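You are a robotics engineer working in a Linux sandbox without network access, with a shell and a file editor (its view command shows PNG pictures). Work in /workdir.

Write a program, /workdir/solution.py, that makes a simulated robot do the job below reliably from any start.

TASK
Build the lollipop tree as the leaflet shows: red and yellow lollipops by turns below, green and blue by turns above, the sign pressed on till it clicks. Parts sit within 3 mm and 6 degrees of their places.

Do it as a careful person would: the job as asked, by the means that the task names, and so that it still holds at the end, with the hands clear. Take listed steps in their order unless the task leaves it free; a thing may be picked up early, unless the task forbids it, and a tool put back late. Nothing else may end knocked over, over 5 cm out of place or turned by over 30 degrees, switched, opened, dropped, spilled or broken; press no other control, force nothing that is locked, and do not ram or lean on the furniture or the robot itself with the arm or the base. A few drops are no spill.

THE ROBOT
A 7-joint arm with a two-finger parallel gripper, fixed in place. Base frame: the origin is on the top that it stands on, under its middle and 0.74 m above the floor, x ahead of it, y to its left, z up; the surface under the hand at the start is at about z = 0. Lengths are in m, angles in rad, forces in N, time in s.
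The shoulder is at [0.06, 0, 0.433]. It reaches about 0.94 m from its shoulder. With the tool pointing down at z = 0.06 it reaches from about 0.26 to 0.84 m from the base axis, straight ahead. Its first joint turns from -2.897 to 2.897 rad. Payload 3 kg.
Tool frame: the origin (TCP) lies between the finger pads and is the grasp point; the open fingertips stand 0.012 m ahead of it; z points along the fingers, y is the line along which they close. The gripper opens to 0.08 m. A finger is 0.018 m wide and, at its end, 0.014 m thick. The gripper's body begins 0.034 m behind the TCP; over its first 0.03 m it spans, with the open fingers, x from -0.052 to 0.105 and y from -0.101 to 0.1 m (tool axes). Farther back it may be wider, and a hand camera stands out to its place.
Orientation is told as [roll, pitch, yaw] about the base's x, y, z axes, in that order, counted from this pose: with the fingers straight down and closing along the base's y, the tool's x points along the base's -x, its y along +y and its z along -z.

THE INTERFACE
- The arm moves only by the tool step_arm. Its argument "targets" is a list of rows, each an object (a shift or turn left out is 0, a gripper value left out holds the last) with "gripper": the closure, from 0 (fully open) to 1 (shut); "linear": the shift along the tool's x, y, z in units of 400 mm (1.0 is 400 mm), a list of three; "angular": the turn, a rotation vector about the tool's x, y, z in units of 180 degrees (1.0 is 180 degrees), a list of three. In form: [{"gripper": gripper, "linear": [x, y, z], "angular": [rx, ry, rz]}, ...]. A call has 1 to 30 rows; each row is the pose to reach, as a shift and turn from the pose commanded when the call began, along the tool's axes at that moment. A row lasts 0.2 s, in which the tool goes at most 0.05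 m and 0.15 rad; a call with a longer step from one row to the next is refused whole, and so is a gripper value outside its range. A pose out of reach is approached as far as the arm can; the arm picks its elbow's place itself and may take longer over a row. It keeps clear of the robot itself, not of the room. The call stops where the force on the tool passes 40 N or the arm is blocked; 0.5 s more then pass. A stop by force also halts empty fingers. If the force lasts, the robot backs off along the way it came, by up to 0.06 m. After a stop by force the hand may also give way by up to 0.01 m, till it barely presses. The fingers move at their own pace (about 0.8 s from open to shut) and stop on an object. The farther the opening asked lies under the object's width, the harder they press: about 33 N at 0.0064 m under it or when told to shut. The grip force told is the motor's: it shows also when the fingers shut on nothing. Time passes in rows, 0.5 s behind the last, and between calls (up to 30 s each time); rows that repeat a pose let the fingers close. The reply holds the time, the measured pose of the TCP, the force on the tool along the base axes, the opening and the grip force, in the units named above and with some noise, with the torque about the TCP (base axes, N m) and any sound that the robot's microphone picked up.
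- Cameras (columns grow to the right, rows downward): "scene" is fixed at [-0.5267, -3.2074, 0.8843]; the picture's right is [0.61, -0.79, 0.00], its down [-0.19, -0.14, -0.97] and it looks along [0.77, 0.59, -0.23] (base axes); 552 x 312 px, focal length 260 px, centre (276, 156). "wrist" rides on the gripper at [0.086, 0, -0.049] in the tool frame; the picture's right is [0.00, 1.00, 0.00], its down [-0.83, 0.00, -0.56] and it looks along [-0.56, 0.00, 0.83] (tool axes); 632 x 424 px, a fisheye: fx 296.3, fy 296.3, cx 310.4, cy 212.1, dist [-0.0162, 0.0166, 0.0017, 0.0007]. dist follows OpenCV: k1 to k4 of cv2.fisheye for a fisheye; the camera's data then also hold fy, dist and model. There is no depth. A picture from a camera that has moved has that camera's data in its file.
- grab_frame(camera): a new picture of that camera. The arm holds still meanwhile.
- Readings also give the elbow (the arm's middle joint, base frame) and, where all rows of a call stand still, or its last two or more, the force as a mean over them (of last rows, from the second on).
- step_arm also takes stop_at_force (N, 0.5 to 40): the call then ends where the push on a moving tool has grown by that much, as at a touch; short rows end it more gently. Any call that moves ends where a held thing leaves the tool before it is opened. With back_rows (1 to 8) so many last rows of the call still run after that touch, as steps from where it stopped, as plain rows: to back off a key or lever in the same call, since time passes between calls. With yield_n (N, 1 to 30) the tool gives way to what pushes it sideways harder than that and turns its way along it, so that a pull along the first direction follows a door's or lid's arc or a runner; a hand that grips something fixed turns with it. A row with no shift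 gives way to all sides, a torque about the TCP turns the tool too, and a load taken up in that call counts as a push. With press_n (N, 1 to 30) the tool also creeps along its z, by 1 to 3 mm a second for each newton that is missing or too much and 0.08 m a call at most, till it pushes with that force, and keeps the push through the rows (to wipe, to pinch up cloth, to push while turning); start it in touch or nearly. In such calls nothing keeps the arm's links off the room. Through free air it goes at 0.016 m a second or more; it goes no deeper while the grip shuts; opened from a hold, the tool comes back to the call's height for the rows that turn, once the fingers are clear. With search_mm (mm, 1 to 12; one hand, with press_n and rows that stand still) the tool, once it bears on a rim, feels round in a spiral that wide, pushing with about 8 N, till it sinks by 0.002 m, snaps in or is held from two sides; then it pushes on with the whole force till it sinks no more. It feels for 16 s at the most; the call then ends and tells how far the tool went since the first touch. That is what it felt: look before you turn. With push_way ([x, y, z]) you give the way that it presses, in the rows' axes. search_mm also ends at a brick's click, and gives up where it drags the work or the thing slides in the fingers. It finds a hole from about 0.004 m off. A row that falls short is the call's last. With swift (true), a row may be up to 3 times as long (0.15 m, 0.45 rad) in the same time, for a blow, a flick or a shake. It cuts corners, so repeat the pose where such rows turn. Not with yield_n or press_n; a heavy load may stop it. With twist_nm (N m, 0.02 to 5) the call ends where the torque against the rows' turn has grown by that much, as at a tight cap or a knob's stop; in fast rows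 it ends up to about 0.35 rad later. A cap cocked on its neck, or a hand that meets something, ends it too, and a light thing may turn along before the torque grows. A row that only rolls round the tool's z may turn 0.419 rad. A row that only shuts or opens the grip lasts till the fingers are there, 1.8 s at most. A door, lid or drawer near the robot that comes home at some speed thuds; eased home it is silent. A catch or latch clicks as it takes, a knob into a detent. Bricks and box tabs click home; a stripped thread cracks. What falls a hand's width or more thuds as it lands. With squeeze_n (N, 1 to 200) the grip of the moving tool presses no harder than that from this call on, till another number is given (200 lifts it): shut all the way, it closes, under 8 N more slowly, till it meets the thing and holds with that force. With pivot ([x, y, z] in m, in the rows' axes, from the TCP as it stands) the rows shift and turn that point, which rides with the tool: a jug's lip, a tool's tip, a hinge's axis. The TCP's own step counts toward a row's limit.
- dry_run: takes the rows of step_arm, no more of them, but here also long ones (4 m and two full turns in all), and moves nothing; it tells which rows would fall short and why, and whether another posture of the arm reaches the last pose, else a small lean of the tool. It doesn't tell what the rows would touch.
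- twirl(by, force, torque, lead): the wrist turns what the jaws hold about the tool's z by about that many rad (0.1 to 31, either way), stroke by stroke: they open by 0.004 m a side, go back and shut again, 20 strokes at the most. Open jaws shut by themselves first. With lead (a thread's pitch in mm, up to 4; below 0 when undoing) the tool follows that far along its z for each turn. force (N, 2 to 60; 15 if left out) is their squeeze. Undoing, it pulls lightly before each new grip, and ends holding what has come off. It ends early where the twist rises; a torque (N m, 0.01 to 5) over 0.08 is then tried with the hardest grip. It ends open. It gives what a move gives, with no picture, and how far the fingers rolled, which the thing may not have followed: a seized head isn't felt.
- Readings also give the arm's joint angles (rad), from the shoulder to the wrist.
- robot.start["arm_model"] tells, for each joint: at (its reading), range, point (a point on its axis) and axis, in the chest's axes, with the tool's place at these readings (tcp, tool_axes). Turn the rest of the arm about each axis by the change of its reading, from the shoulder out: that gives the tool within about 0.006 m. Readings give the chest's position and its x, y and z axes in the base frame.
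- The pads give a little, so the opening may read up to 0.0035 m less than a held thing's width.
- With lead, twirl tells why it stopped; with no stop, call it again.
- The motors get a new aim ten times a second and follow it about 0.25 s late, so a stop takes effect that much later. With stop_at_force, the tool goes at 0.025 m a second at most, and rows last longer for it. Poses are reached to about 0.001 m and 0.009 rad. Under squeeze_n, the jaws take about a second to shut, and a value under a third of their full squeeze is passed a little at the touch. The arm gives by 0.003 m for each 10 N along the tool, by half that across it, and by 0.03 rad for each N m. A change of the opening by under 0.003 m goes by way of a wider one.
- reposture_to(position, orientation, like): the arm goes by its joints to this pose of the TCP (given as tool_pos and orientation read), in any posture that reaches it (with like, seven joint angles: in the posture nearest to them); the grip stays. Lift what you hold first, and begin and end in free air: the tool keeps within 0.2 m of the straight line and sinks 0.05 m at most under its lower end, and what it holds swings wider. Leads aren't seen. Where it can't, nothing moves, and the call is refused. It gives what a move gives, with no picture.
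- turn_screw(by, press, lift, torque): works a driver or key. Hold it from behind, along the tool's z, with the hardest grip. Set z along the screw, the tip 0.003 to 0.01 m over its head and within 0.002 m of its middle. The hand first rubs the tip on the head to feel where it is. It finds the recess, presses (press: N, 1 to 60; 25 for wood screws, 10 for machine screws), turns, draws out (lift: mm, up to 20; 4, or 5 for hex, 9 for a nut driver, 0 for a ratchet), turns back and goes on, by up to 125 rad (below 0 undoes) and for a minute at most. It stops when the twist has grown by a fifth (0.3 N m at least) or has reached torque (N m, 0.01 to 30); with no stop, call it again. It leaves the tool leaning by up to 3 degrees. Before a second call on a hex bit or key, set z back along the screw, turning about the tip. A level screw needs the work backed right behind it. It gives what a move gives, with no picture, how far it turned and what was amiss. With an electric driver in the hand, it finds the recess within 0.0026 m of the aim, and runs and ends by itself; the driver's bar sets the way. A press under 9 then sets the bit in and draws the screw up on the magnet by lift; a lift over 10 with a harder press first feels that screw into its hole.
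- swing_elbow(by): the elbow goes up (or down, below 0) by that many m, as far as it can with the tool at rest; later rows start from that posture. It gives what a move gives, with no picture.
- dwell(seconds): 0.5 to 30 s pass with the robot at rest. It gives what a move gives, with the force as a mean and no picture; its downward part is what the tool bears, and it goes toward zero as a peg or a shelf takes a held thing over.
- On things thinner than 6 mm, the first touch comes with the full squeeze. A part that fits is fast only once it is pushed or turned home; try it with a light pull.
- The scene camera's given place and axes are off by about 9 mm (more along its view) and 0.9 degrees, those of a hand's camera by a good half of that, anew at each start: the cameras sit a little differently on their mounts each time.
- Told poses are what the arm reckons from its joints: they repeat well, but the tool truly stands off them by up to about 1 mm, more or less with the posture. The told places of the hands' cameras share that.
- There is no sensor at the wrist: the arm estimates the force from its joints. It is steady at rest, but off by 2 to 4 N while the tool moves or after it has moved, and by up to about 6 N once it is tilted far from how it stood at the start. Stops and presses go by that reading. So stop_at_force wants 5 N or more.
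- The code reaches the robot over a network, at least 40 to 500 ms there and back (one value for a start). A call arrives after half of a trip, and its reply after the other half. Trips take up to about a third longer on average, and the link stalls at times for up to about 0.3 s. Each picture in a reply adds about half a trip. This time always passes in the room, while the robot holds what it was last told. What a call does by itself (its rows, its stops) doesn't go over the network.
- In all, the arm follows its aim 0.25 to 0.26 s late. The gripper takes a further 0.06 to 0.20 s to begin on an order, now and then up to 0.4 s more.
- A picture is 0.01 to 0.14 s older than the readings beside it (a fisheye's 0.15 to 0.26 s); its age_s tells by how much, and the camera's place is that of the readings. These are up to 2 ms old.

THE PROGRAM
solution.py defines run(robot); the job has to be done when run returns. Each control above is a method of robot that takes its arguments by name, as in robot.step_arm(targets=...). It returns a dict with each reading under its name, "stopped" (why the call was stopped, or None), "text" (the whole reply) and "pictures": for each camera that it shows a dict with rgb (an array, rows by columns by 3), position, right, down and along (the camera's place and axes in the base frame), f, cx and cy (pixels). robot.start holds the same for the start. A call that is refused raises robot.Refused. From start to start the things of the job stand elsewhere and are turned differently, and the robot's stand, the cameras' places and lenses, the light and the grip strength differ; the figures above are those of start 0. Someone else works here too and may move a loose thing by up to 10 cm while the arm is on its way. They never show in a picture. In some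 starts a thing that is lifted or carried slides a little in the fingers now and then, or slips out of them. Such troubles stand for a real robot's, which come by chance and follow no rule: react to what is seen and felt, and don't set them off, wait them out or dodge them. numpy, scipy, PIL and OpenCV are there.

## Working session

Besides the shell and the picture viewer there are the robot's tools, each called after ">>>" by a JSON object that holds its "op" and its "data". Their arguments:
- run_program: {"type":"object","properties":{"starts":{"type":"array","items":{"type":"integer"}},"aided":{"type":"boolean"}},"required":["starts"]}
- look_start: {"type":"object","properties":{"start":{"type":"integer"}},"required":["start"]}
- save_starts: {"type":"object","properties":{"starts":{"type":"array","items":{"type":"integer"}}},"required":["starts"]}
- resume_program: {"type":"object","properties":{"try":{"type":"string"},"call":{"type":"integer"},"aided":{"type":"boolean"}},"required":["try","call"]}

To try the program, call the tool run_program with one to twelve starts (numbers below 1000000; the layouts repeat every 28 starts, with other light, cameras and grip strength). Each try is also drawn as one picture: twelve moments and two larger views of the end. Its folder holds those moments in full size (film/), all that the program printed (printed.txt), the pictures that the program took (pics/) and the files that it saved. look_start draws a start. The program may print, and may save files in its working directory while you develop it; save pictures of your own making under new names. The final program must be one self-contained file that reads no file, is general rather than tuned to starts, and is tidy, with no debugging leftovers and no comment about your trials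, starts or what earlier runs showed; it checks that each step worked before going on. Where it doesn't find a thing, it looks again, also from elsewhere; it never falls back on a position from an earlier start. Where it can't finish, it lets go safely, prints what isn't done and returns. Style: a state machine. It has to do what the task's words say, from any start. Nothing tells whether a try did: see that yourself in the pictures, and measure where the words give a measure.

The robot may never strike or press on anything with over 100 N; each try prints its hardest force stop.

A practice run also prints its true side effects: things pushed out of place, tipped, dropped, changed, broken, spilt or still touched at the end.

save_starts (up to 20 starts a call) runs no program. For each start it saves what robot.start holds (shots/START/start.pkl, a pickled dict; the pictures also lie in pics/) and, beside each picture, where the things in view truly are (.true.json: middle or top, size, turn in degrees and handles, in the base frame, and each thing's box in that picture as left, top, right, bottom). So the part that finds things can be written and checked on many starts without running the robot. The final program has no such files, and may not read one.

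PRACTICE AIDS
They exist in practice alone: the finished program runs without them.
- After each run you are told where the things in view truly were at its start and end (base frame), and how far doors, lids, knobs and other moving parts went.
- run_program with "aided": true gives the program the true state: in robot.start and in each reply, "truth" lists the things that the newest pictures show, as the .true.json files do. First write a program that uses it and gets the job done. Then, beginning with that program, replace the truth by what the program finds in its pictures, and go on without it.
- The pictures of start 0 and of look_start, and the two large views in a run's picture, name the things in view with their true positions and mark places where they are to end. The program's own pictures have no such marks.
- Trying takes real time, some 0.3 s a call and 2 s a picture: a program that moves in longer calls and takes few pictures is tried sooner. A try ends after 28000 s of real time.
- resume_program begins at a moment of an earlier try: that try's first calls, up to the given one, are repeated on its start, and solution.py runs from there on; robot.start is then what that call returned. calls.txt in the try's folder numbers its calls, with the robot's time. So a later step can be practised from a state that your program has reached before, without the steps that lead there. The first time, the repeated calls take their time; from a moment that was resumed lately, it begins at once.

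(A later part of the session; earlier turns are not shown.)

>>> {"op": "run_program", "data": {"starts": [224,225,226,227,228,229,230,231,232,233,234,235]}}

```text
start 224: the program ran to its end; ended at 1218 s after 692 calls; force stops 0; side effects: none; picture: runs/035_start224/film.png
truly, at the start (base frame, m): tree foot middle [0.492, 0.076, 0.093], turned 13.0 degrees; large lollipop middle [0.709, 0.096, 0.055], turned 69.0 degrees; large lollipop middle [0.644, 0.115, 0.055], turned 149.0 degrees; large lollipop middle [0.728, 0.163, 0.055], turned -171.0 degrees; large lollipop middle [0.303, 0.185, 0.055], turned -146.0 degrees; large lollipop middle [0.668, 0.072, 0.055], turned -91.0 degrees; large tier middle [0.262, 0.004, 0.017], turned -18.0 degrees; large lollipop middle [0.752, 0.119, 0.055], turned 29.0 degrees; large lollipop middle [0.686, 0.139, 0.055], turned 149.0 degrees; small tier middle [0.665, -0.045, 0.017], turned -10.0 degrees; spacer tube middle [0.839, -0.058, 0.034], turned 3.0 degrees; swirl sign middle [0.909, -0.055, 0.051], turned 63.0 degrees; lollipop block middle [0.698, 0.117, 0.015], turned 29.0 degrees; leaflet middle [0.639, 0.348, 0.133], turned 4.0 degrees; lollipop block middle [0.251, 0.197, 0.015], turned 14.0 degrees; peg board middle [0.874, -0.057, 0.013], turned 3.0 degrees
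truly, at the end (base frame, m): tree foot middle [0.492, 0.076, 0.093], turned 13.0 degrees; large lollipop middle [0.534, 0.013, 0.094], turned 130.0 degrees; large lollipop middle [0.507, 0.15, 0.094], turned -129.0 degrees; large lollipop middle [0.429, 0.034, 0.094], turned 42.0 degrees; large lollipop middle [0.477, 0.002, 0.094], turned -154.0 degrees; large lollipop middle [0.451, 0.139, 0.094], turned 71.0 degrees; large lollipop middle [0.418, 0.091, 0.094], turned 109.0 degrees; large lollipop middle [0.555, 0.117, 0.094], turned 150.0 degrees; large lollipop middle [0.566, 0.06, 0.094], turned -135.0 degrees; large tier middle [0.492, 0.076, 0.057], turned 168.0 degrees; large lollipop middle [0.52, 0.029, 0.172], turned -141.0 degrees; large lollipop middle [0.445, 0.048, 0.172], turned -123.0 degrees; large lollipop middle [0.464, 0.123, 0.172], turned 34.0 degrees; large lollipop middle [0.538, 0.104, 0.172], turned 31.0 degrees; small tier middle [0.492, 0.076, 0.135], turned 31.0 degrees; swirl sign middle [0.492, 0.076, 0.208], turned 123.0 degrees
The yellow lollipop is not where it was.
The red lollipop has slid in the fingers.
The stick did not meet the bottom of its socket.
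The stick did not meet the bottom of its socket.
The blue lollipop has slid in the fingers.
The blue lollipop has slid in the fingers.
The tree is built.

start 225: the program ran to its end; ended at 1235 s after 603 calls; force stops 0; side effects: none; picture: runs/035_start225/film.png
truly, at the start (base frame, m): tree foot middle [0.532, -0.177, 0.093], turned 130.0 degrees; large lollipop middle [0.545, -0.438, 0.055], turned 105.0 degrees; large lollipop middle [0.395, -0.069, 0.055], turned -179.0 degrees; large lollipop middle [0.484, -0.404, 0.055], turned -175.0 degrees; large lollipop middle [0.4, -0.137, 0.055], turned -99.0 degrees; large lollipop middle [0.326, -0.076, 0.055], turned -59.0 degrees; large lollipop middle [0.521, -0.345, 0.055], turned -55.0 degrees; large lollipop middle [0.432, -0.098, 0.055], turned 21.0 degrees; large lollipop middle [0.496, -0.451, 0.055], turned 25.0 degrees; large tier middle [0.736, -0.228, 0.017], turned 126.0 degrees; large lollipop middle [0.358, -0.037, 0.055], turned 141.0 degrees; large lollipop middle [0.532, -0.393, 0.055], turned 145.0 degrees; large lollipop middle [0.472, -0.358, 0.055], turned -175.0 degrees; large lollipop middle [0.363, -0.107, 0.055], turned -99.0 degrees; small tier middle [0.511, 0.023, 0.017], turned 141.0 degrees; spacer tube middle [0.334, 0.109, 0.034], turned 137.0 degrees
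truly, at the end (base frame, m): tree foot middle [0.532, -0.177, 0.093], turned 130.0 degrees; large lollipop middle [0.477, -0.229, 0.094], turned 168.0 degrees; large lollipop middle [0.533, -0.102, 0.094], turned -153.0 degrees; large lollipop middle [0.584, -0.231, 0.094], turned 68.0 degrees; large lollipop middle [0.457, -0.175, 0.094], turned -114.0 degrees; large lollipop middle [0.586, -0.125, 0.094], turned -46.0 degrees; large lollipop middle [0.607, -0.178, 0.094], turned 76.0 degrees; large lollipop middle [0.48, -0.122, 0.094], turned 16.0 degrees; large lollipop middle [0.53, -0.252, 0.094], turned -142.0 degrees; large tier middle [0.532, -0.177, 0.057], turned -1.0 degrees; large lollipop middle [0.494, -0.138, 0.172], turned 107.0 degrees; large lollipop middle [0.493, -0.214, 0.172], turned -50.0 degrees; large lollipop middle [0.569, -0.217, 0.172], turned -161.0 degrees; large lollipop middle [0.571, -0.14, 0.172], turned 109.0 degrees; small tier middle [0.532, -0.177, 0.135], turned -47.0 degrees; swirl sign middle [0.532, -0.177, 0.208], turned 135.0 degrees
The yellow lollipop has slid in the fingers.
The stick did not meet the bottom of its socket.
The tree is built.

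start 226: the program ran to its end; ended at 1107 s after 610 calls; force stops 0; side effects: none; picture: runs/035_start226/film.png
truly, at the start (base frame, m): tree foot middle [0.531, -0.127, 0.093], turned 154.0 degrees; large lollipop middle [0.638, -0.536, 0.055], turned 105.0 degrees; large lollipop middle [0.28, 0.022, 0.055], turned -174.0 degrees; large lollipop middle [0.577, -0.502, 0.055], turned -175.0 degrees; large lollipop middle [0.291, -0.045, 0.055], turned -94.0 degrees; large lollipop middle [0.212, 0.009, 0.055], turned -54.0 degrees; large lollipop middle [0.613, -0.443, 0.055], turned -55.0 degrees; large lollipop middle [0.32, -0.004, 0.055], turned 26.0 degrees; large lollipop middle [0.589, -0.549, 0.055], turned 25.0 degrees; large tier middle [0.725, -0.277, 0.017], turned 163.0 degrees; large lollipop middle [0.24, 0.051, 0.055], turned 146.0 degrees; large lollipop middle [0.625, -0.491, 0.055], turned 145.0 degrees; large lollipop middle [0.565, -0.456, 0.055], turned -175.0 degrees; large lollipop middle [0.252, -0.018, 0.055], turned -94.0 degrees; small tier middle [0.47, 0.032, 0.017], turned 135.0 degrees; spacer tube middle [0.36, 0.082, 0.034], turned 114.0 degrees
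truly, at the end (base frame, m): tree foot middle [0.531, -0.127, 0.093], turned 154.0 degrees; large lollipop middle [0.545, -0.201, 0.094], turned -62.0 degrees; large lollipop middle [0.574, -0.065, 0.094], turned -149.0 degrees; large lollipop middle [0.518, -0.053, 0.094], turned -165.0 degrees; large lollipop middle [0.469, -0.084, 0.094], turned 32.0 degrees; large lollipop middle [0.605, -0.113, 0.094], turned -64.0 degrees; large lollipop middle [0.593, -0.17, 0.094], turned 108.0 degrees; large lollipop middle [0.457, -0.141, 0.094], turned 21.0 degrees; large lollipop middle [0.488, -0.188, 0.094], turned 45.0 degrees; large tier middle [0.531, -0.127, 0.057], turned 55.0 degrees; large lollipop middle [0.522, -0.073, 0.172], turned -173.0 degrees; large lollipop middle [0.477, -0.135, 0.172], turned 15.0 degrees; large lollipop middle [0.538, -0.181, 0.172], turned -55.0 degrees; large lollipop middle [0.584, -0.119, 0.172], turned -75.0 degrees; small tier middle [0.53, -0.127, 0.135], turned -172.0 degrees; swirl sign middle [0.531, -0.127, 0.208], turned 100.0 degrees
The stick did not meet the bottom of its socket.
The stick did not meet the bottom of its socket.
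The way to the tree was cut short.
The green lollipop is not seen in its place.
The tree is built.

start 227: the program ran to its end; ended at 1328 s after 763 calls; force stops 0; side effects: none; picture: runs/035_start227/film.png
truly, at the start (base frame, m): tree foot middle [0.548, -0.159, 0.093], turned 117.0 degrees; large lollipop middle [0.672, -0.448, 0.055], turned 151.0 degrees; large lollipop middle [0.252, -0.054, 0.055], turned 148.0 degrees; large lollipop middle [0.606, -0.469, 0.055], turned -129.0 degrees; large lollipop middle [0.22, -0.114, 0.055], turned -132.0 degrees; large lollipop middle [0.588, -0.402, 0.055], turned -9.0 degrees; large lollipop middle [0.267, -0.098, 0.055], turned -12.0 degrees; large lollipop middle [0.648, -0.492, 0.055], turned 71.0 degrees; large tier middle [0.75, -0.266, 0.017], turned 129.0 degrees; large lollipop middle [0.238, -0.007, 0.055], turned 108.0 degrees; large lollipop middle [0.63, -0.426, 0.055], turned -169.0 degrees; large lollipop middle [0.564, -0.446, 0.055], turned -129.0 degrees; large lollipop middle [0.205, -0.068, 0.055], turned -132.0 degrees; small tier middle [0.44, 0.028, 0.017], turned 149.0 degrees; spacer tube middle [0.398, 0.154, 0.034], turned 129.0 degrees; swirl sign middle [0.353, 0.208, 0.051], turned -171.0 degrees
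truly, at the end (base frame, m): tree foot middle [0.548, -0.158, 0.093], turned 117.0 degrees; large lollipop middle [0.538, -0.083, 0.094], turned -20.0 degrees; large lollipop middle [0.608, -0.204, 0.094], turned 130.0 degrees; large lollipop middle [0.622, -0.148, 0.094], turned 14.0 degrees; large lollipop middle [0.488, -0.113, 0.094], turned 35.0 degrees; large lollipop middle [0.558, -0.233, 0.094], turned -135.0 degrees; large lollipop middle [0.593, -0.098, 0.094], turned -114.0 degrees; large lollipop middle [0.473, -0.168, 0.094], turned 29.0 degrees; large lollipop middle [0.503, -0.218, 0.094], turned 27.0 degrees; large tier middle [0.548, -0.158, 0.057], turned -82.0 degrees; large lollipop middle [0.543, -0.105, 0.172], turned 152.0 degrees; large lollipop middle [0.602, -0.154, 0.172], turned -55.0 degrees; large lollipop middle [0.553, -0.213, 0.172], turned -73.0 degrees; large lollipop middle [0.494, -0.163, 0.172], turned 111.0 degrees; small tier middle [0.548, -0.159, 0.135], turned 5.0 degrees; swirl sign middle [0.548, -0.158, 0.208], turned 96.0 degrees
The sign is not seen in its place.
The yellow lollipop is not where it was.
The stick did not meet the bottom of its socket.
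The tree is built.

start 228: the program ran to its end; ended at 1021 s after 578 calls; force stops 0; side effects: none; picture: runs/035_start228/film.png
truly, at the start (base frame, m): tree foot middle [0.548, -0.152, 0.093], turned 142.0 degrees; large lollipop middle [0.689, -0.434, 0.055], turned 163.0 degrees; large lollipop middle [0.279, -0.037, 0.055], turned -153.0 degrees; large lollipop middle [0.629, -0.468, 0.055], turned -117.0 degrees; large lollipop middle [0.314, -0.095, 0.055], turned -73.0 degrees; large lollipop middle [0.221, -0.074, 0.055], turned -33.0 degrees; large lollipop middle [0.597, -0.407, 0.055], turned 3.0 degrees; large lollipop middle [0.325, -0.046, 0.055], turned 47.0 degrees; large lollipop middle [0.675, -0.482, 0.055], turned 83.0 degrees; large tier middle [0.731, -0.223, 0.017], turned 145.0 degrees; large lollipop middle [0.232, -0.025, 0.055], turned 167.0 degrees; large lollipop middle [0.644, -0.421, 0.055], turned -157.0 degrees; large lollipop middle [0.583, -0.455, 0.055], turned -117.0 degrees; large lollipop middle [0.267, -0.084, 0.055], turned -73.0 degrees; small tier middle [0.467, -0.003, 0.017], turned 125.0 degrees; spacer tube middle [0.388, 0.179, 0.034], turned 150.0 degrees
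truly, at the end (base frame, m): tree foot middle [0.548, -0.152, 0.093], turned 142.0 degrees; large lollipop middle [0.538, -0.077, 0.094], turned 59.0 degrees; large lollipop middle [0.608, -0.198, 0.094], turned 130.0 degrees; large lollipop middle [0.622, -0.142, 0.094], turned 43.0 degrees; large lollipop middle [0.488, -0.106, 0.094], turned -113.0 degrees; large lollipop middle [0.558, -0.227, 0.094], turned -71.0 degrees; large lollipop middle [0.502, -0.212, 0.094], turned -69.0 degrees; large lollipop middle [0.473, -0.162, 0.094], turned 28.0 degrees; large lollipop middle [0.593, -0.092, 0.094], turned -164.0 degrees; large tier middle [0.548, -0.152, 0.057], turned 98.0 degrees; large lollipop middle [0.542, -0.098, 0.172], turned -158.0 degrees; large lollipop middle [0.601, -0.146, 0.172], turned -32.0 degrees; large lollipop middle [0.553, -0.206, 0.172], turned -67.0 degrees; large lollipop middle [0.494, -0.157, 0.172], turned 138.0 degrees; small tier middle [0.548, -0.152, 0.135], turned 6.0 degrees; swirl sign middle [0.548, -0.152, 0.208], turned 98.0 degrees
The green lollipop is not seen in its place.
The tree is built.

start 229: the program ran to its end; ended at 944 s after 541 calls; force stops 0; side effects: none; picture: runs/035_start229/film.png
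truly, at the start (base frame, m): tree foot middle [0.555, -0.125, 0.093], turned 125.0 degrees; large lollipop middle [0.719, -0.41, 0.055], turned 148.0 degrees; large lollipop middle [0.33, -0.109, 0.055], turned 167.0 degrees; large lollipop middle [0.651, -0.428, 0.055], turned -132.0 degrees; large lollipop middle [0.319, -0.176, 0.055], turned -113.0 degrees; large lollipop middle [0.262, -0.099, 0.055], turned -73.0 degrees; large lollipop middle [0.637, -0.36, 0.055], turned -12.0 degrees; large lollipop middle [0.359, -0.146, 0.055], turned 7.0 degrees; large lollipop middle [0.692, -0.453, 0.055], turned 68.0 degrees; large tier middle [0.755, -0.258, 0.017], turned 121.0 degrees; large lollipop middle [0.302, -0.07, 0.055], turned 127.0 degrees; large lollipop middle [0.678, -0.386, 0.055], turned -172.0 degrees; large lollipop middle [0.611, -0.402, 0.055], turned -132.0 degrees; large lollipop middle [0.291, -0.138, 0.055], turned -113.0 degrees; small tier middle [0.388, 0.029, 0.017], turned 106.0 degrees; spacer tube middle [0.32, 0.14, 0.034], turned 147.0 degrees
truly, at the end (base frame, m): tree foot middle [0.555, -0.125, 0.093], turned 125.0 degrees; large lollipop middle [0.542, -0.051, 0.094], turned 74.0 degrees; large lollipop middle [0.598, -0.064, 0.094], turned 71.0 degrees; large lollipop middle [0.567, -0.2, 0.094], turned -54.0 degrees; large lollipop middle [0.494, -0.082, 0.094], turned -66.0 degrees; large lollipop middle [0.629, -0.113, 0.094], turned -151.0 degrees; large lollipop middle [0.511, -0.187, 0.094], turned -63.0 degrees; large lollipop middle [0.481, -0.138, 0.094], turned 36.0 degrees; large lollipop middle [0.617, -0.169, 0.094], turned -127.0 degrees; large tier middle [0.555, -0.125, 0.057], turned -125.0 degrees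; large lollipop middle [0.547, -0.071, 0.172], turned -179.0 degrees; large lollipop middle [0.609, -0.118, 0.172], turned 4.0 degrees; large lollipop middle [0.563, -0.179, 0.172], turned -2.0 degrees; large lollipop middle [0.501, -0.132, 0.172], turned 114.0 degrees; small tier middle [0.555, -0.125, 0.135], turned 98.0 degrees; swirl sign middle [0.555, -0.125, 0.208], turned 100.0 degrees
The blue lollipop has slid in the fingers.
The tree is built.

start 230: the program ran to its end; ended at 1027 s after 597 calls; force stops 0; side effects: none; picture: runs/035_start230/film.png
truly, at the start (base frame, m): tree foot middle [0.342, 0.433, 0.093], turned 50.0 degrees; large lollipop middle [0.044, 0.266, 0.055], turned 63.0 degrees; large lollipop middle [0.021, 0.332, 0.055], turned 143.0 degrees; large lollipop middle [0.471, 0.631, 0.055], turned 169.0 degrees; large lollipop middle [0.534, 0.704, 0.055], turned -151.0 degrees; large lollipop middle [0.087, 0.352, 0.055], turned -97.0 degrees; large lollipop middle [-0.001, 0.289, 0.055], turned -17.0 degrees; large tier middle [0.221, 0.179, 0.017], turned 44.0 degrees; large lollipop middle [0.064, 0.309, 0.055], turned 103.0 degrees; large lollipop middle [0.043, 0.374, 0.055], turned 143.0 degrees; large lollipop middle [0.503, 0.667, 0.055], turned 169.0 degrees; small tier middle [0.536, 0.449, 0.017], turned 51.0 degrees; spacer tube middle [0.602, 0.546, 0.034], turned 21.0 degrees; swirl sign middle [0.667, 0.571, 0.051], turned 81.0 degrees; lollipop block middle [0.043, 0.32, 0.015], turned 63.0 degrees; leaflet middle [0.185, 0.716, 0.133], turned 46.0 degrees
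truly, at the end (base frame, m): tree foot middle [0.342, 0.433, 0.093], turned 50.0 degrees; large lollipop middle [0.36, 0.506, 0.094], turned -155.0 degrees; large lollipop middle [0.302, 0.498, 0.094], turned -81.0 degrees; large lollipop middle [0.323, 0.361, 0.094], turned 102.0 degrees; large lollipop middle [0.38, 0.369, 0.094], turned 48.0 degrees; large lollipop middle [0.414, 0.416, 0.094], turned -76.0 degrees; large lollipop middle [0.277, 0.395, 0.094], turned -94.0 degrees; large lollipop middle [0.268, 0.451, 0.094], turned -76.0 degrees; large lollipop middle [0.406, 0.472, 0.094], turned -86.0 degrees; large tier middle [0.341, 0.433, 0.057], turned 76.0 degrees; large lollipop middle [0.395, 0.423, 0.172], turned 149.0 degrees; large lollipop middle [0.352, 0.486, 0.172], turned 83.0 degrees; large lollipop middle [0.289, 0.444, 0.172], turned 129.0 degrees; large lollipop middle [0.331, 0.38, 0.172], turned -150.0 degrees; small tier middle [0.342, 0.433, 0.135], turned -11.0 degrees; swirl sign middle [0.342, 0.433, 0.208], turned 168.0 degrees
The stick did not meet the bottom of its socket.
The tree is built.

start 231: the program ran to its end; ended at 1211 s after 599 calls; force stops 0; side effects: none; picture: runs/035_start231/film.png
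truly, at the start (base frame, m): tree foot middle [0.49, 0.089, 0.093], turned -3.0 degrees; large lollipop middle [0.753, 0.125, 0.055], turned 6.0 degrees; large lollipop middle [0.74, 0.192, 0.055], turned 86.0 degrees; large lollipop middle [0.82, 0.139, 0.055], turned 126.0 degrees; large lollipop middle [0.261, 0.206, 0.055], turned 172.0 degrees; large lollipop middle [0.713, 0.15, 0.055], turned -154.0 degrees; large tier middle [0.272, 0.021, 0.017], turned -30.0 degrees; large lollipop middle [0.793, 0.097, 0.055], turned -34.0 degrees; large lollipop middle [0.285, 0.25, 0.055], turned 52.0 degrees; large lollipop middle [0.78, 0.165, 0.055], turned 86.0 degrees; small tier middle [0.63, -0.004, 0.017], turned 1.0 degrees; spacer tube middle [0.744, -0.02, 0.034], turned -3.0 degrees; swirl sign middle [0.814, -0.024, 0.051], turned 57.0 degrees; leaflet middle [0.581, 0.437, 0.133], turned -5.0 degrees; lollipop block middle [0.767, 0.144, 0.015], turned -34.0 degrees; lollipop block middle [0.23, 0.25, 0.015], turned -28.0 degrees
truly, at the end (base frame, m): tree foot middle [0.49, 0.089, 0.093], turned -3.0 degrees; large lollipop middle [0.553, 0.13, 0.094], turned 124.0 degrees; large lollipop middle [0.473, 0.016, 0.094], turned -115.0 degrees; large lollipop middle [0.425, 0.049, 0.094], turned -52.0 degrees; large lollipop middle [0.505, 0.162, 0.094], turned -135.0 degrees; large lollipop middle [0.53, 0.026, 0.094], turned -7.0 degrees; large lollipop middle [0.563, 0.073, 0.094], turned 140.0 degrees; large lollipop middle [0.449, 0.153, 0.094], turned -31.0 degrees; large lollipop middle [0.415, 0.105, 0.094], turned -140.0 degrees; large tier middle [0.489, 0.089, 0.057], turned 123.0 degrees; large lollipop middle [0.519, 0.044, 0.172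], turned 130.0 degrees; large lollipop middle [0.444, 0.059, 0.172], turned 163.0 degrees; large lollipop middle [0.459, 0.134, 0.172], turned -8.0 degrees; large lollipop middle [0.535, 0.119, 0.172], turned -15.0 degrees; small tier middle [0.489, 0.089, 0.135], turned -56.0 degrees; swirl sign middle [0.49, 0.089, 0.208], turned 122.0 degrees
The large tier has slid in the fingers.
The stick did not meet the bottom of its socket.
The stick did not meet the bottom of its socket.
The stick did not meet the bottom of its socket.
The green lollipop has slid in the fingers.
The tree is built.

start 232: the program ran to its end; ended at 1631 s after 757 calls; force stops 0; side effects: none; picture: runs/035_start232/film.png
truly, at the start (base frame, m): tree foot middle [0.527, -0.154, 0.093], turned 150.0 degrees; large lollipop middle [0.584, -0.453, 0.055], turned 98.0 degrees; large lollipop middle [0.292, -0.153, 0.055], turned 180.0 degrees; large lollipop middle [0.528, -0.412, 0.055], turned 178.0 degrees; large lollipop middle [0.297, -0.221, 0.055], turned -100.0 degrees; large lollipop middle [0.223, -0.159, 0.055], turned -60.0 degrees; large lollipop middle [0.571, -0.357, 0.055], turned -62.0 degrees; large lollipop middle [0.329, -0.183, 0.055], turned 20.0 degrees; large lollipop middle [0.535, -0.46, 0.055], turned 18.0 degrees; large tier middle [0.734, -0.264, 0.017], turned 152.0 degrees; large lollipop middle [0.256, -0.121, 0.055], turned 140.0 degrees; large lollipop middle [0.577, -0.406, 0.055], turned 138.0 degrees; large lollipop middle [0.521, -0.365, 0.055], turned 178.0 degrees; large lollipop middle [0.26, -0.19, 0.055], turned -100.0 degrees; small tier middle [0.447, 0.022, 0.017], turned 144.0 degrees; spacer tube middle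 [0.354, 0.13, 0.034], turned 134.0 degrees
truly, at the end (base frame, m): tree foot middle [0.527, -0.154, 0.093], turned 150.0 degrees; large lollipop middle [0.538, -0.229, 0.094], turned -70.0 degrees; large lollipop middle [0.574, -0.095, 0.094], turned -66.0 degrees; large lollipop middle [0.518, -0.08, 0.094], turned -130.0 degrees; large lollipop middle [0.468, -0.108, 0.094], turned -88.0 degrees; large lollipop middle [0.602, -0.144, 0.094], turned 20.0 degrees; large lollipop middle [0.587, -0.2, 0.094], turned -166.0 degrees; large lollipop middle [0.453, -0.164, 0.094], turned 20.0 degrees; large lollipop middle [0.481, -0.214, 0.094], turned -178.0 degrees; large tier middle [0.527, -0.154, 0.057], turned -173.0 degrees; large lollipop middle [0.52, -0.101, 0.172], turned -82.0 degrees; large lollipop middle [0.581, -0.147, 0.172], turned 59.0 degrees; large lollipop middle [0.534, -0.208, 0.172], turned -13.0 degrees; large lollipop middle [0.473, -0.161, 0.172], turned 139.0 degrees; small tier middle [0.527, -0.154, 0.135], turned 97.0 degrees; swirl sign middle [0.527, -0.154, 0.208], turned 97.0 degrees
The spacer has slid in the fingers.
The stick did not meet the bottom of its socket.
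The stick did not meet the bottom of its socket.
The way to the tree was cut short.
The stick did not meet the bottom of its socket.
The way to the tree was cut short.
The green lollipop is not seen in its place.
The tree is built.

start 233: the program ran to its end; ended at 1053 s after 567 calls; force stops 0; side effects: none; picture: runs/035_start233/film.png
truly, at the start (base frame, m): tree foot middle [0.474, 0.133, 0.093], turned -9.0 degrees; large lollipop middle [0.22, 0.242, 0.055], turned -38.0 degrees; large lollipop middle [0.756, 0.212, 0.055], turned 12.0 degrees; large lollipop middle [0.289, 0.252, 0.055], turned 42.0 degrees; large lollipop middle [0.737, 0.277, 0.055], turned 92.0 degrees; large lollipop middle [0.822, 0.232, 0.055], turned 132.0 degrees; large lollipop middle [0.295, 0.183, 0.055], turned 162.0 degrees; large lollipop middle [0.713, 0.233, 0.055], turned -148.0 degrees; large lollipop middle [0.251, 0.281, 0.055], turned -118.0 degrees; large tier middle [0.286, 0.053, 0.017], turned 4.0 degrees; large lollipop middle [0.798, 0.188, 0.055], turned -28.0 degrees; large lollipop middle [0.258, 0.214, 0.055], turned 2.0 degrees; large lollipop middle [0.326, 0.222, 0.055], turned 42.0 degrees; large lollipop middle [0.779, 0.255, 0.055], turned 92.0 degrees; small tier middle [0.665, -0.003, 0.017], turned 23.0 degrees; spacer tube middle [0.819, 0.032, 0.034], turned -16.0 degrees
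truly, at the end (base frame, m): tree foot middle [0.472, 0.132, 0.093], turned -9.0 degrees; large lollipop middle [0.546, 0.118, 0.094], turned 2.0 degrees; large lollipop middle [0.514, 0.069, 0.094], turned -68.0 degrees; large lollipop middle [0.398, 0.146, 0.094], turned -22.0 degrees; large lollipop middle [0.429, 0.194, 0.094], turned -122.0 degrees; large lollipop middle [0.486, 0.206, 0.094], turned -9.0 degrees; large lollipop middle [0.534, 0.174, 0.094], turned -175.0 degrees; large lollipop middle [0.457, 0.058, 0.094], turned 66.0 degrees; large lollipop middle [0.41, 0.089, 0.094], turned 150.0 degrees; large tier middle [0.472, 0.132, 0.057], turned -11.0 degrees; large lollipop middle [0.526, 0.122, 0.172], turned -41.0 degrees; large lollipop middle [0.481, 0.185, 0.172], turned -18.0 degrees; large lollipop middle [0.418, 0.14, 0.172], turned 74.0 degrees; large lollipop middle [0.462, 0.078, 0.172], turned -6.0 degrees; small tier middle [0.472, 0.131, 0.135], turned -100.0 degrees; swirl sign middle [0.472, 0.132, 0.208], turned 171.0 degrees
The part has left the fingers.
The spacer has slipped out of the fingers.
The stick did not meet the bottom of its socket.
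The tree is built.

start 234: the program ran to its end; ended at 1166 s after 594 calls; force stops 0; side effects: none; picture: runs/035_start234/film.png
truly, at the start (base frame, m): tree foot middle [0.471, 0.279, 0.093], turned 161.0 degrees; large lollipop middle [0.731, 0.107, 0.055], turned -179.0 degrees; large lollipop middle [0.266, 0.122, 0.055], turned -127.0 degrees; large lollipop middle [0.684, 0.056, 0.055], turned -99.0 degrees; large lollipop middle [0.323, 0.085, 0.055], turned -47.0 degrees; large lollipop middle [0.229, 0.063, 0.055], turned -7.0 degrees; large lollipop middle [0.635, 0.105, 0.055], turned 21.0 degrees; large lollipop middle [0.312, 0.134, 0.055], turned 73.0 degrees; large lollipop middle [0.731, 0.057, 0.055], turned 101.0 degrees; large tier middle [0.724, 0.299, 0.017], turned -141.0 degrees; large lollipop middle [0.218, 0.112, 0.055], turned -167.0 degrees; large lollipop middle [0.683, 0.105, 0.055], turned -139.0 degrees; large lollipop middle [0.636, 0.055, 0.055], turned -99.0 degrees; large lollipop middle [0.276, 0.074, 0.055], turned -47.0 degrees; small tier middle [0.29, 0.274, 0.017], turned -179.0 degrees; spacer tube middle [0.165, 0.287, 0.034], turned 158.0 degrees
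truly, at the end (base frame, m): tree foot middle [0.471, 0.279, 0.093], turned 161.0 degrees; large lollipop middle [0.5, 0.349, 0.094], turned -151.0 degrees; large lollipop middle [0.541, 0.308, 0.094], turned 107.0 degrees; large lollipop middle [0.402, 0.309, 0.094], turned -74.0 degrees; large lollipop middle [0.401, 0.252, 0.094], turned -63.0 degrees; large lollipop middle [0.54, 0.251, 0.094], turned -91.0 degrees; large lollipop middle [0.443, 0.35, 0.094], turned -150.0 degrees; large lollipop middle [0.442, 0.21, 0.094], turned 80.0 degrees; large lollipop middle [0.499, 0.21, 0.094], turned -119.0 degrees; large tier middle [0.471, 0.28, 0.057], turned 112.0 degrees; large lollipop middle [0.52, 0.257, 0.172], turned 118.0 degrees; large lollipop middle [0.448, 0.23, 0.172], turned 114.0 degrees; large lollipop middle [0.421, 0.303, 0.172], turned 74.0 degrees; large lollipop middle [0.493, 0.329, 0.172], turned -38.0 degrees; small tier middle [0.471, 0.28, 0.135], turned 155.0 degrees; swirl sign middle [0.471, 0.279, 0.208], turned 156.0 degrees
The hand did not get through.
The stick did not meet the bottom of its socket.
The stick did not meet the bottom of its socket.
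The tree is built.

start 235: the program ran to its end; ended at 1144 s after 577 calls; force stops 0; side effects: none; picture: runs/035_start235/film.png
truly, at the start (base frame, m): tree foot middle [0.508, 0.061, 0.093], turned -26.0 degrees; large lollipop middle [0.198, 0.123, 0.055], turned 7.0 degrees; large lollipop middle [0.24, 0.178, 0.055], turned 87.0 degrees; large lollipop middle [0.73, 0.136, 0.055], turned 103.0 degrees; large lollipop middle [0.822, 0.108, 0.055], turned 143.0 degrees; large lollipop middle [0.293, 0.135, 0.055], turned -153.0 degrees; large lollipop middle [0.192, 0.172, 0.055], turned -73.0 degrees; large tier middle [0.284, -0.063, 0.017], turned 11.0 degrees; large lollipop middle [0.807, 0.06, 0.055], turned -17.0 degrees; large lollipop middle [0.245, 0.129, 0.055], turned 47.0 degrees; large lollipop middle [0.287, 0.184, 0.055], turned 87.0 degrees; large lollipop middle [0.776, 0.122, 0.055], turned 103.0 degrees; small tier middle [0.702, -0.046, 0.017], turned -2.0 degrees; lollipop block middle [0.243, 0.153, 0.015], turned 7.0 degrees; leaflet middle [0.645, 0.323, 0.133], turned 9.0 degrees; large lollipop carton middle [0.09, 0.45, 0.05], turned -4.0 degrees
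truly, at the end (base frame, m): tree foot middle [0.509, 0.061, 0.093], turned -26.0 degrees; large lollipop middle [0.545, -0.004, 0.094], turned -123.0 degrees; large lollipop middle [0.529, 0.134, 0.094], turned -29.0 degrees; large lollipop middle [0.442, 0.025, 0.094], turned -89.0 degrees; large lollipop middle [0.488, -0.011, 0.094], turned -21.0 degrees; large lollipop middle [0.574, 0.098, 0.094], turned 55.0 degrees; large lollipop middle [0.436, 0.082, 0.094], turned 132.0 degrees; large lollipop middle [0.472, 0.127, 0.094], turned -28.0 degrees; large lollipop middle [0.58, 0.04, 0.094], turned -135.0 degrees; large tier middle [0.508, 0.061, 0.057], turned 29.0 degrees; large lollipop middle [0.535, 0.014, 0.172], turned -79.0 degrees; large lollipop middle [0.461, 0.034, 0.172], turned -44.0 degrees; large lollipop middle [0.481, 0.108, 0.172], turned 121.0 degrees; large lollipop middle [0.555, 0.087, 0.172], turned 112.0 degrees; small tier middle [0.508, 0.061, 0.135], turned -61.0 degrees; swirl sign middle [0.509, 0.061, 0.208], turned 120.0 degrees
The yellow lollipop is not where it was.
The stick did not meet the bottom of its socket.
The tree is built.
```

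```bash
cd /workdir; cat tmp/ends.py; ls runs/035_start224 runs/035_start224/film; python3 tmp/ends.py 035; cmp solution.py core.py && echo same
```

```text
import sys,glob,cv2,numpy as np
T=[]
for d in sorted(glob.glob(f'runs/{sys.argv[1]}_start*')):
    im=cv2.imread(d+'/film.png')
    if im is None: continue
    a=cv2.resize(im[600:1000,660:1260],None,fx=.7,fy=.7,interpolation=cv2.INTER_AREA); cv2.putText(a,d[9:],(2,270),0,.6,(255,255,255),2); T.append(a)
T+=[T[0]*0]*(-len(T)%3); cv2.imwrite('tmp/m1.png',np.vstack([np.hstack(T[i:i+3]) for i in range(0,len(T),3)]))
runs/035_start224:
calls.txt
film
film.png
pics
printed.txt
solution.py

runs/035_start224/film:
00_0s.png
01_38s.png
02_92s.png
03_135s.png
04_196s.png
05_296s.png
06_378s.png
07_523s.png
08_720s.png
09_956s.png
10_1064s.png
11_1218s.png
same
```

View /workdir/runs/035_start232/film.png

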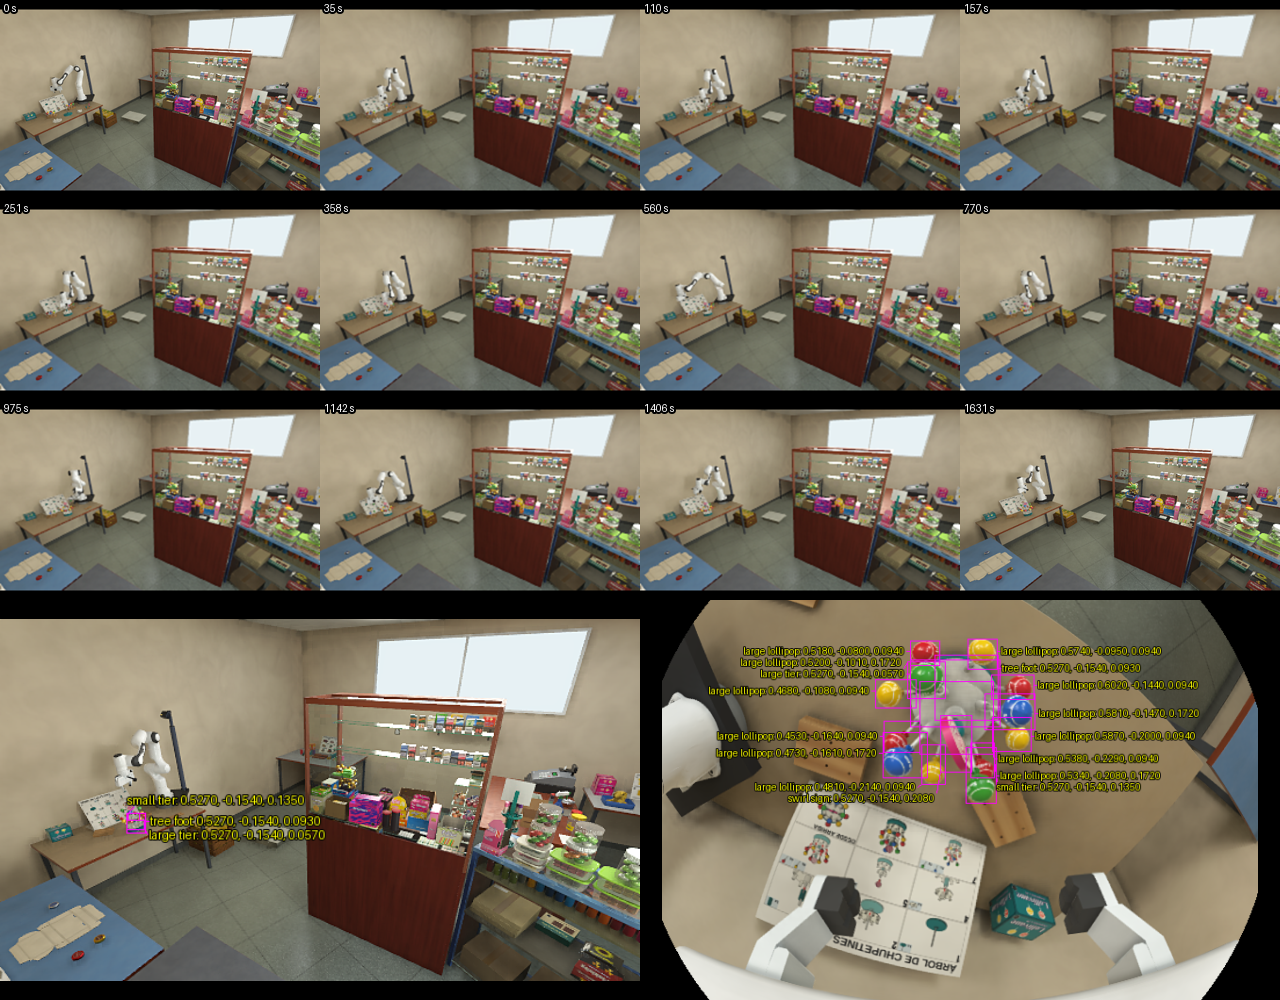

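```bash
cd /workdir; python3 - <<'E'
import glob,cv2,numpy as np
T=[]
for d in sorted(glob.glob('runs/035_start*')):
    im=cv2.imread(d+'/film.png')
    a=cv2.resize(im[600:860,820:1100],None,fx=1.4,fy=1.4,interpolation=cv2.INTER_CUBIC); cv2.putText(a,d[9:],(2,350),0,.7,(255,255,255),2); T.append(a)
cv2.imwrite('tmp/m2.png',np.vstack([np.hstack(T[i:i+4]) for i in range(0,12,4)]))
E
head -5 runs/035_start224/calls.txt | cut -c1-300; ls runs/035_start224/pics | tail -4; for d in runs/035_start*; do echo $d $(grep -ci "click\|snap" $d/calls.txt) $(grep -ci thud $d/calls.txt); done
```

```text
1 0.1 s grab_frame
2 1.4 s reposture_to
3 3.9 s reposture_to
4 4.8 s step_arm
5 4.9 s grab_frame
741_wrist.json
741_wrist.png
744_wrist.json
744_wrist.png
runs/035_start224 0 0
runs/035_start225 0 0
runs/035_start226 0 0
runs/035_start227 0 0
runs/035_start228 0 0
runs/035_start229 0 0
runs/035_start230 0 0
runs/035_start231 0 0
runs/035_start232 0 0
runs/035_start233 0 0
runs/035_start234 0 0
runs/035_start235 0 0
```

View /workdir/tmp/m2.png

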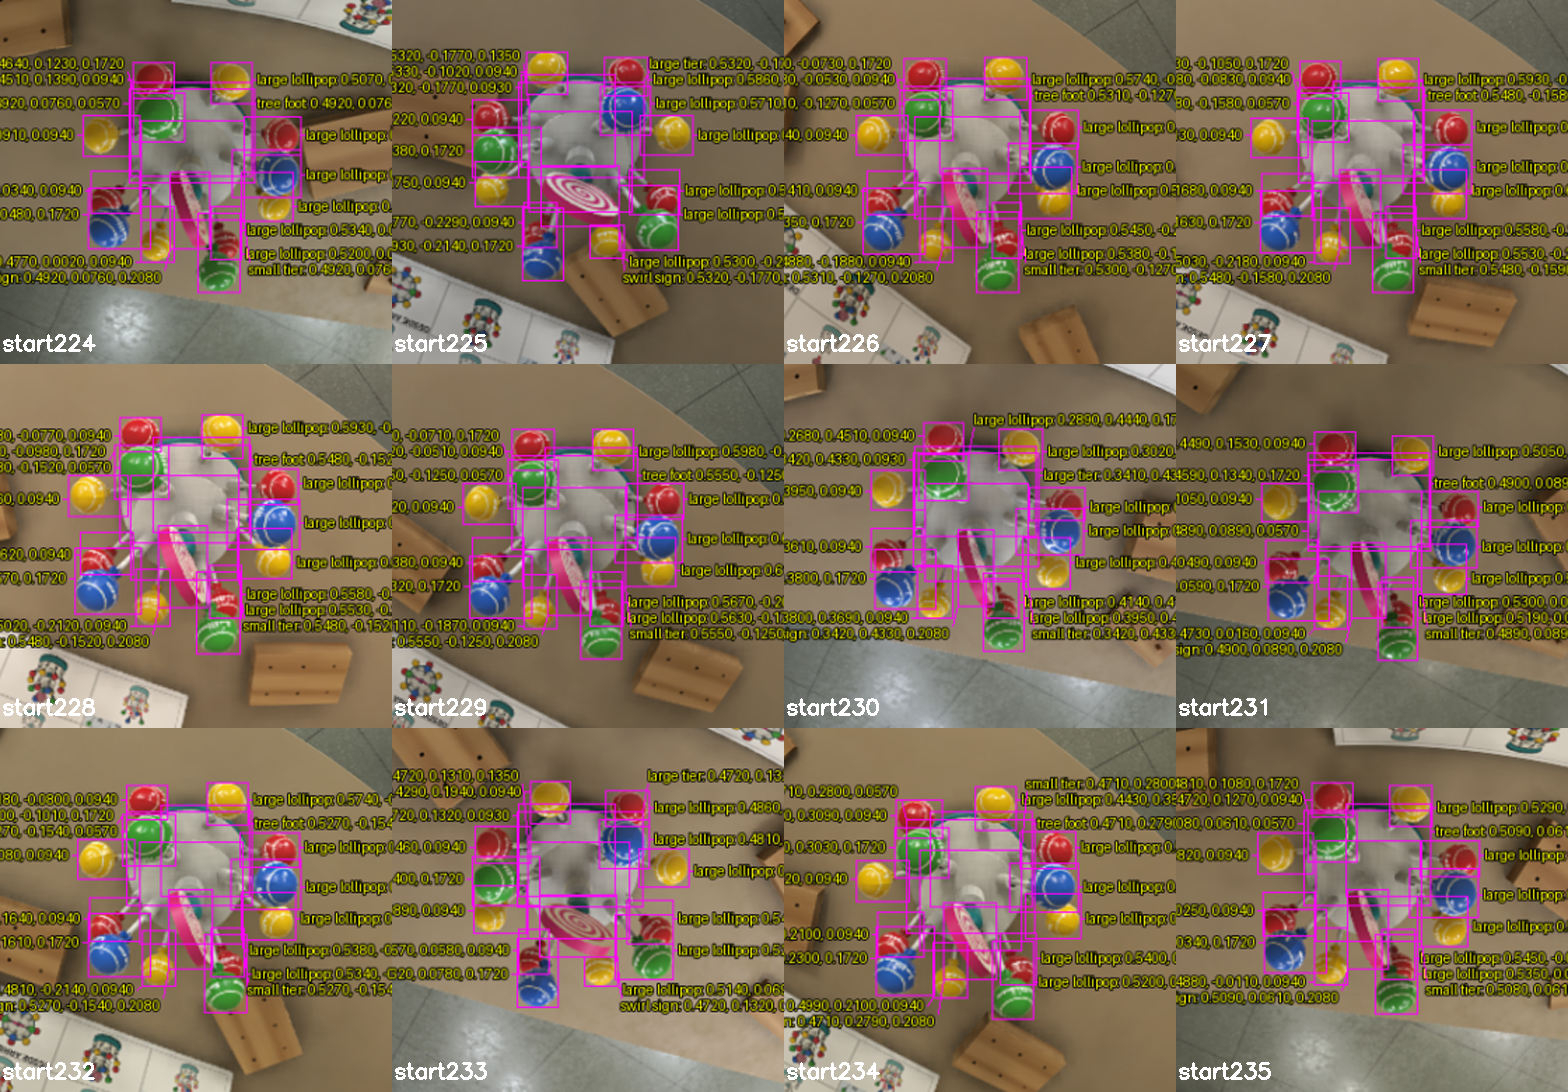

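```bash
cd /workdir; cat > tmp/meas.py <<'E'
import numpy as np
D={224:((492,76),[(534,13),(507,150),(429,34),(477,2),(451,139),(418,91),(555,117),(566,60)],[(520,29),(445,48),(464,123),(538,104)],168,31,123),
225:((532,-177),[(477,-229),(533,-102),(584,-231),(457,-175),(586,-125),(607,-178),(480,-122),(530,-252)],[(494,-138),(493,-214),(569,-217),(571,-140)],-1,-47,135),
226:((531,-127),[(545,-201),(574,-65),(518,-53),(469,-84),(605,-113),(593,-170),(457,-141),(488,-188)],[(522,-73),(477,-135),(538,-181),(584,-119)],55,-172,100),
227:((548,-158),[(538,-83),(608,-204),(622,-148),(488,-113),(558,-233),(593,-98),(473,-168),(503,-218)],[(543,-105),(602,-154),(553,-213),(494,-163)],-82,5,96),
228:((548,-152),[(538,-77),(608,-198),(622,-142),(488,-106),(558,-227),(502,-212),(473,-162),(593,-92)],[(542,-98),(601,-146),(553,-206),(494,-157)],98,6,98),
229:((555,-125),[(542,-51),(598,-64),(567,-200),(494,-82),(629,-113),(511,-187),(481,-138),(617,-169)],[(547,-71),(609,-118),(563,-179),(501,-132)],-125,98,100),
230:((342,433),[(360,506),(302,498),(323,361),(380,369),(414,416),(277,395),(268,451),(406,472)],[(395,423),(352,486),(289,444),(331,380)],76,-11,168),
231:((490,89),[(553,130),(473,16),(425,49),(505,162),(530,26),(563,73),(449,153),(415,105)],[(519,44),(444,59),(459,134),(535,119)],123,-56,122),
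232:((527,-154),[(538,-229),(574,-95),(518,-80),(468,-108),(602,-144),(587,-200),(453,-164),(481,-214)],[(520,-101),(581,-147),(534,-208),(473,-161)],-173,97,97),
233:((472,132),[(546,118),(514,69),(398,146),(429,194),(486,206),(534,174),(457,58),(410,89)],[(526,122),(481,185),(418,140),(462,78)],-11,-100,171),
234:((471,279),[(500,349),(541,308),(402,309),(401,252),(540,251),(443,350),(442,210),(499,210)],[(520,257),(448,230),(421,303),(493,329)],112,155,156),
235:((509,61),[(545,-4),(529,134),(442,25),(488,-11),(574,98),(436,82),(472,127),(580,40)],[(535,14),(461,34),(481,108),(555,87)],29,-61,120)}
w=lambda a,p:(a+p/2)%p-p/2
for s,(c,L,U,yl,ys,sg) in D.items():
    out=[]
    for P,r,yaw,p in((L,75.3,yl,45),(U,54.2,ys,90)):
        z=(np.array(P)-c)@[1,1j]; a=np.degrees(np.angle(z)); k=np.round((a-yaw)/p); ideal=r*np.exp(1j*np.radians(yaw+k*p))
        out.append(f'{len(set(k%(360/p)))} sockets, worst {np.abs(z-ideal).max():.1f} mm')
    print(s,*out,'tier twist',w(ys-yl,45),'sign vs small tier',w(sg-ys,90),sep=' | ')
E
python3 tmp/meas.py; cmp solution.py runs/035_start235/solution.py && echo "solution.py is the one that ran"; grep -n "open(\|truth\|pickle\|imwrite" solution.py
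```

```text
224 | 8 sockets, worst 1.0 mm | 4 sockets, worst 0.5 mm | tier twist | -2.0 | sign vs small tier | 2.0
225 | 8 sockets, worst 0.9 mm | 4 sockets, worst 1.2 mm | tier twist | -1.0 | sign vs small tier | 2.0
226 | 8 sockets, worst 0.9 mm | 4 sockets, worst 1.5 mm | tier twist | -2.0 | sign vs small tier | 2.0
227 | 8 sockets, worst 0.7 mm | 4 sockets, worst 1.0 mm | tier twist | -3.0 | sign vs small tier | 1.0
228 | 8 sockets, worst 0.7 mm | 4 sockets, worst 1.0 mm | tier twist | -2.0 | sign vs small tier | 2.0
229 | 8 sockets, worst 1.4 mm | 4 sockets, worst 0.6 mm | tier twist | -2.0 | sign vs small tier | 2.0
230 | 8 sockets, worst 1.6 mm | 4 sockets, worst 0.7 mm | tier twist | 3.0 | sign vs small tier | -1.0
231 | 8 sockets, worst 2.1 mm | 4 sockets, worst 1.3 mm | tier twist | 1.0 | sign vs small tier | -2.0
232 | 8 sockets, worst 1.8 mm | 4 sockets, worst 0.9 mm | tier twist | 0.0 | sign vs small tier | 0.0
233 | 8 sockets, worst 1.0 mm | 4 sockets, worst 1.5 mm | tier twist | 1.0 | sign vs small tier | 1.0
234 | 8 sockets, worst 1.5 mm | 4 sockets, worst 1.4 mm | tier twist | -2.0 | sign vs small tier | 1.0
235 | 8 sockets, worst 1.4 mm | 4 sockets, worst 1.8 mm | tier twist | 0.0 | sign vs small tier | 1.0
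solution.py is the one that ran
```

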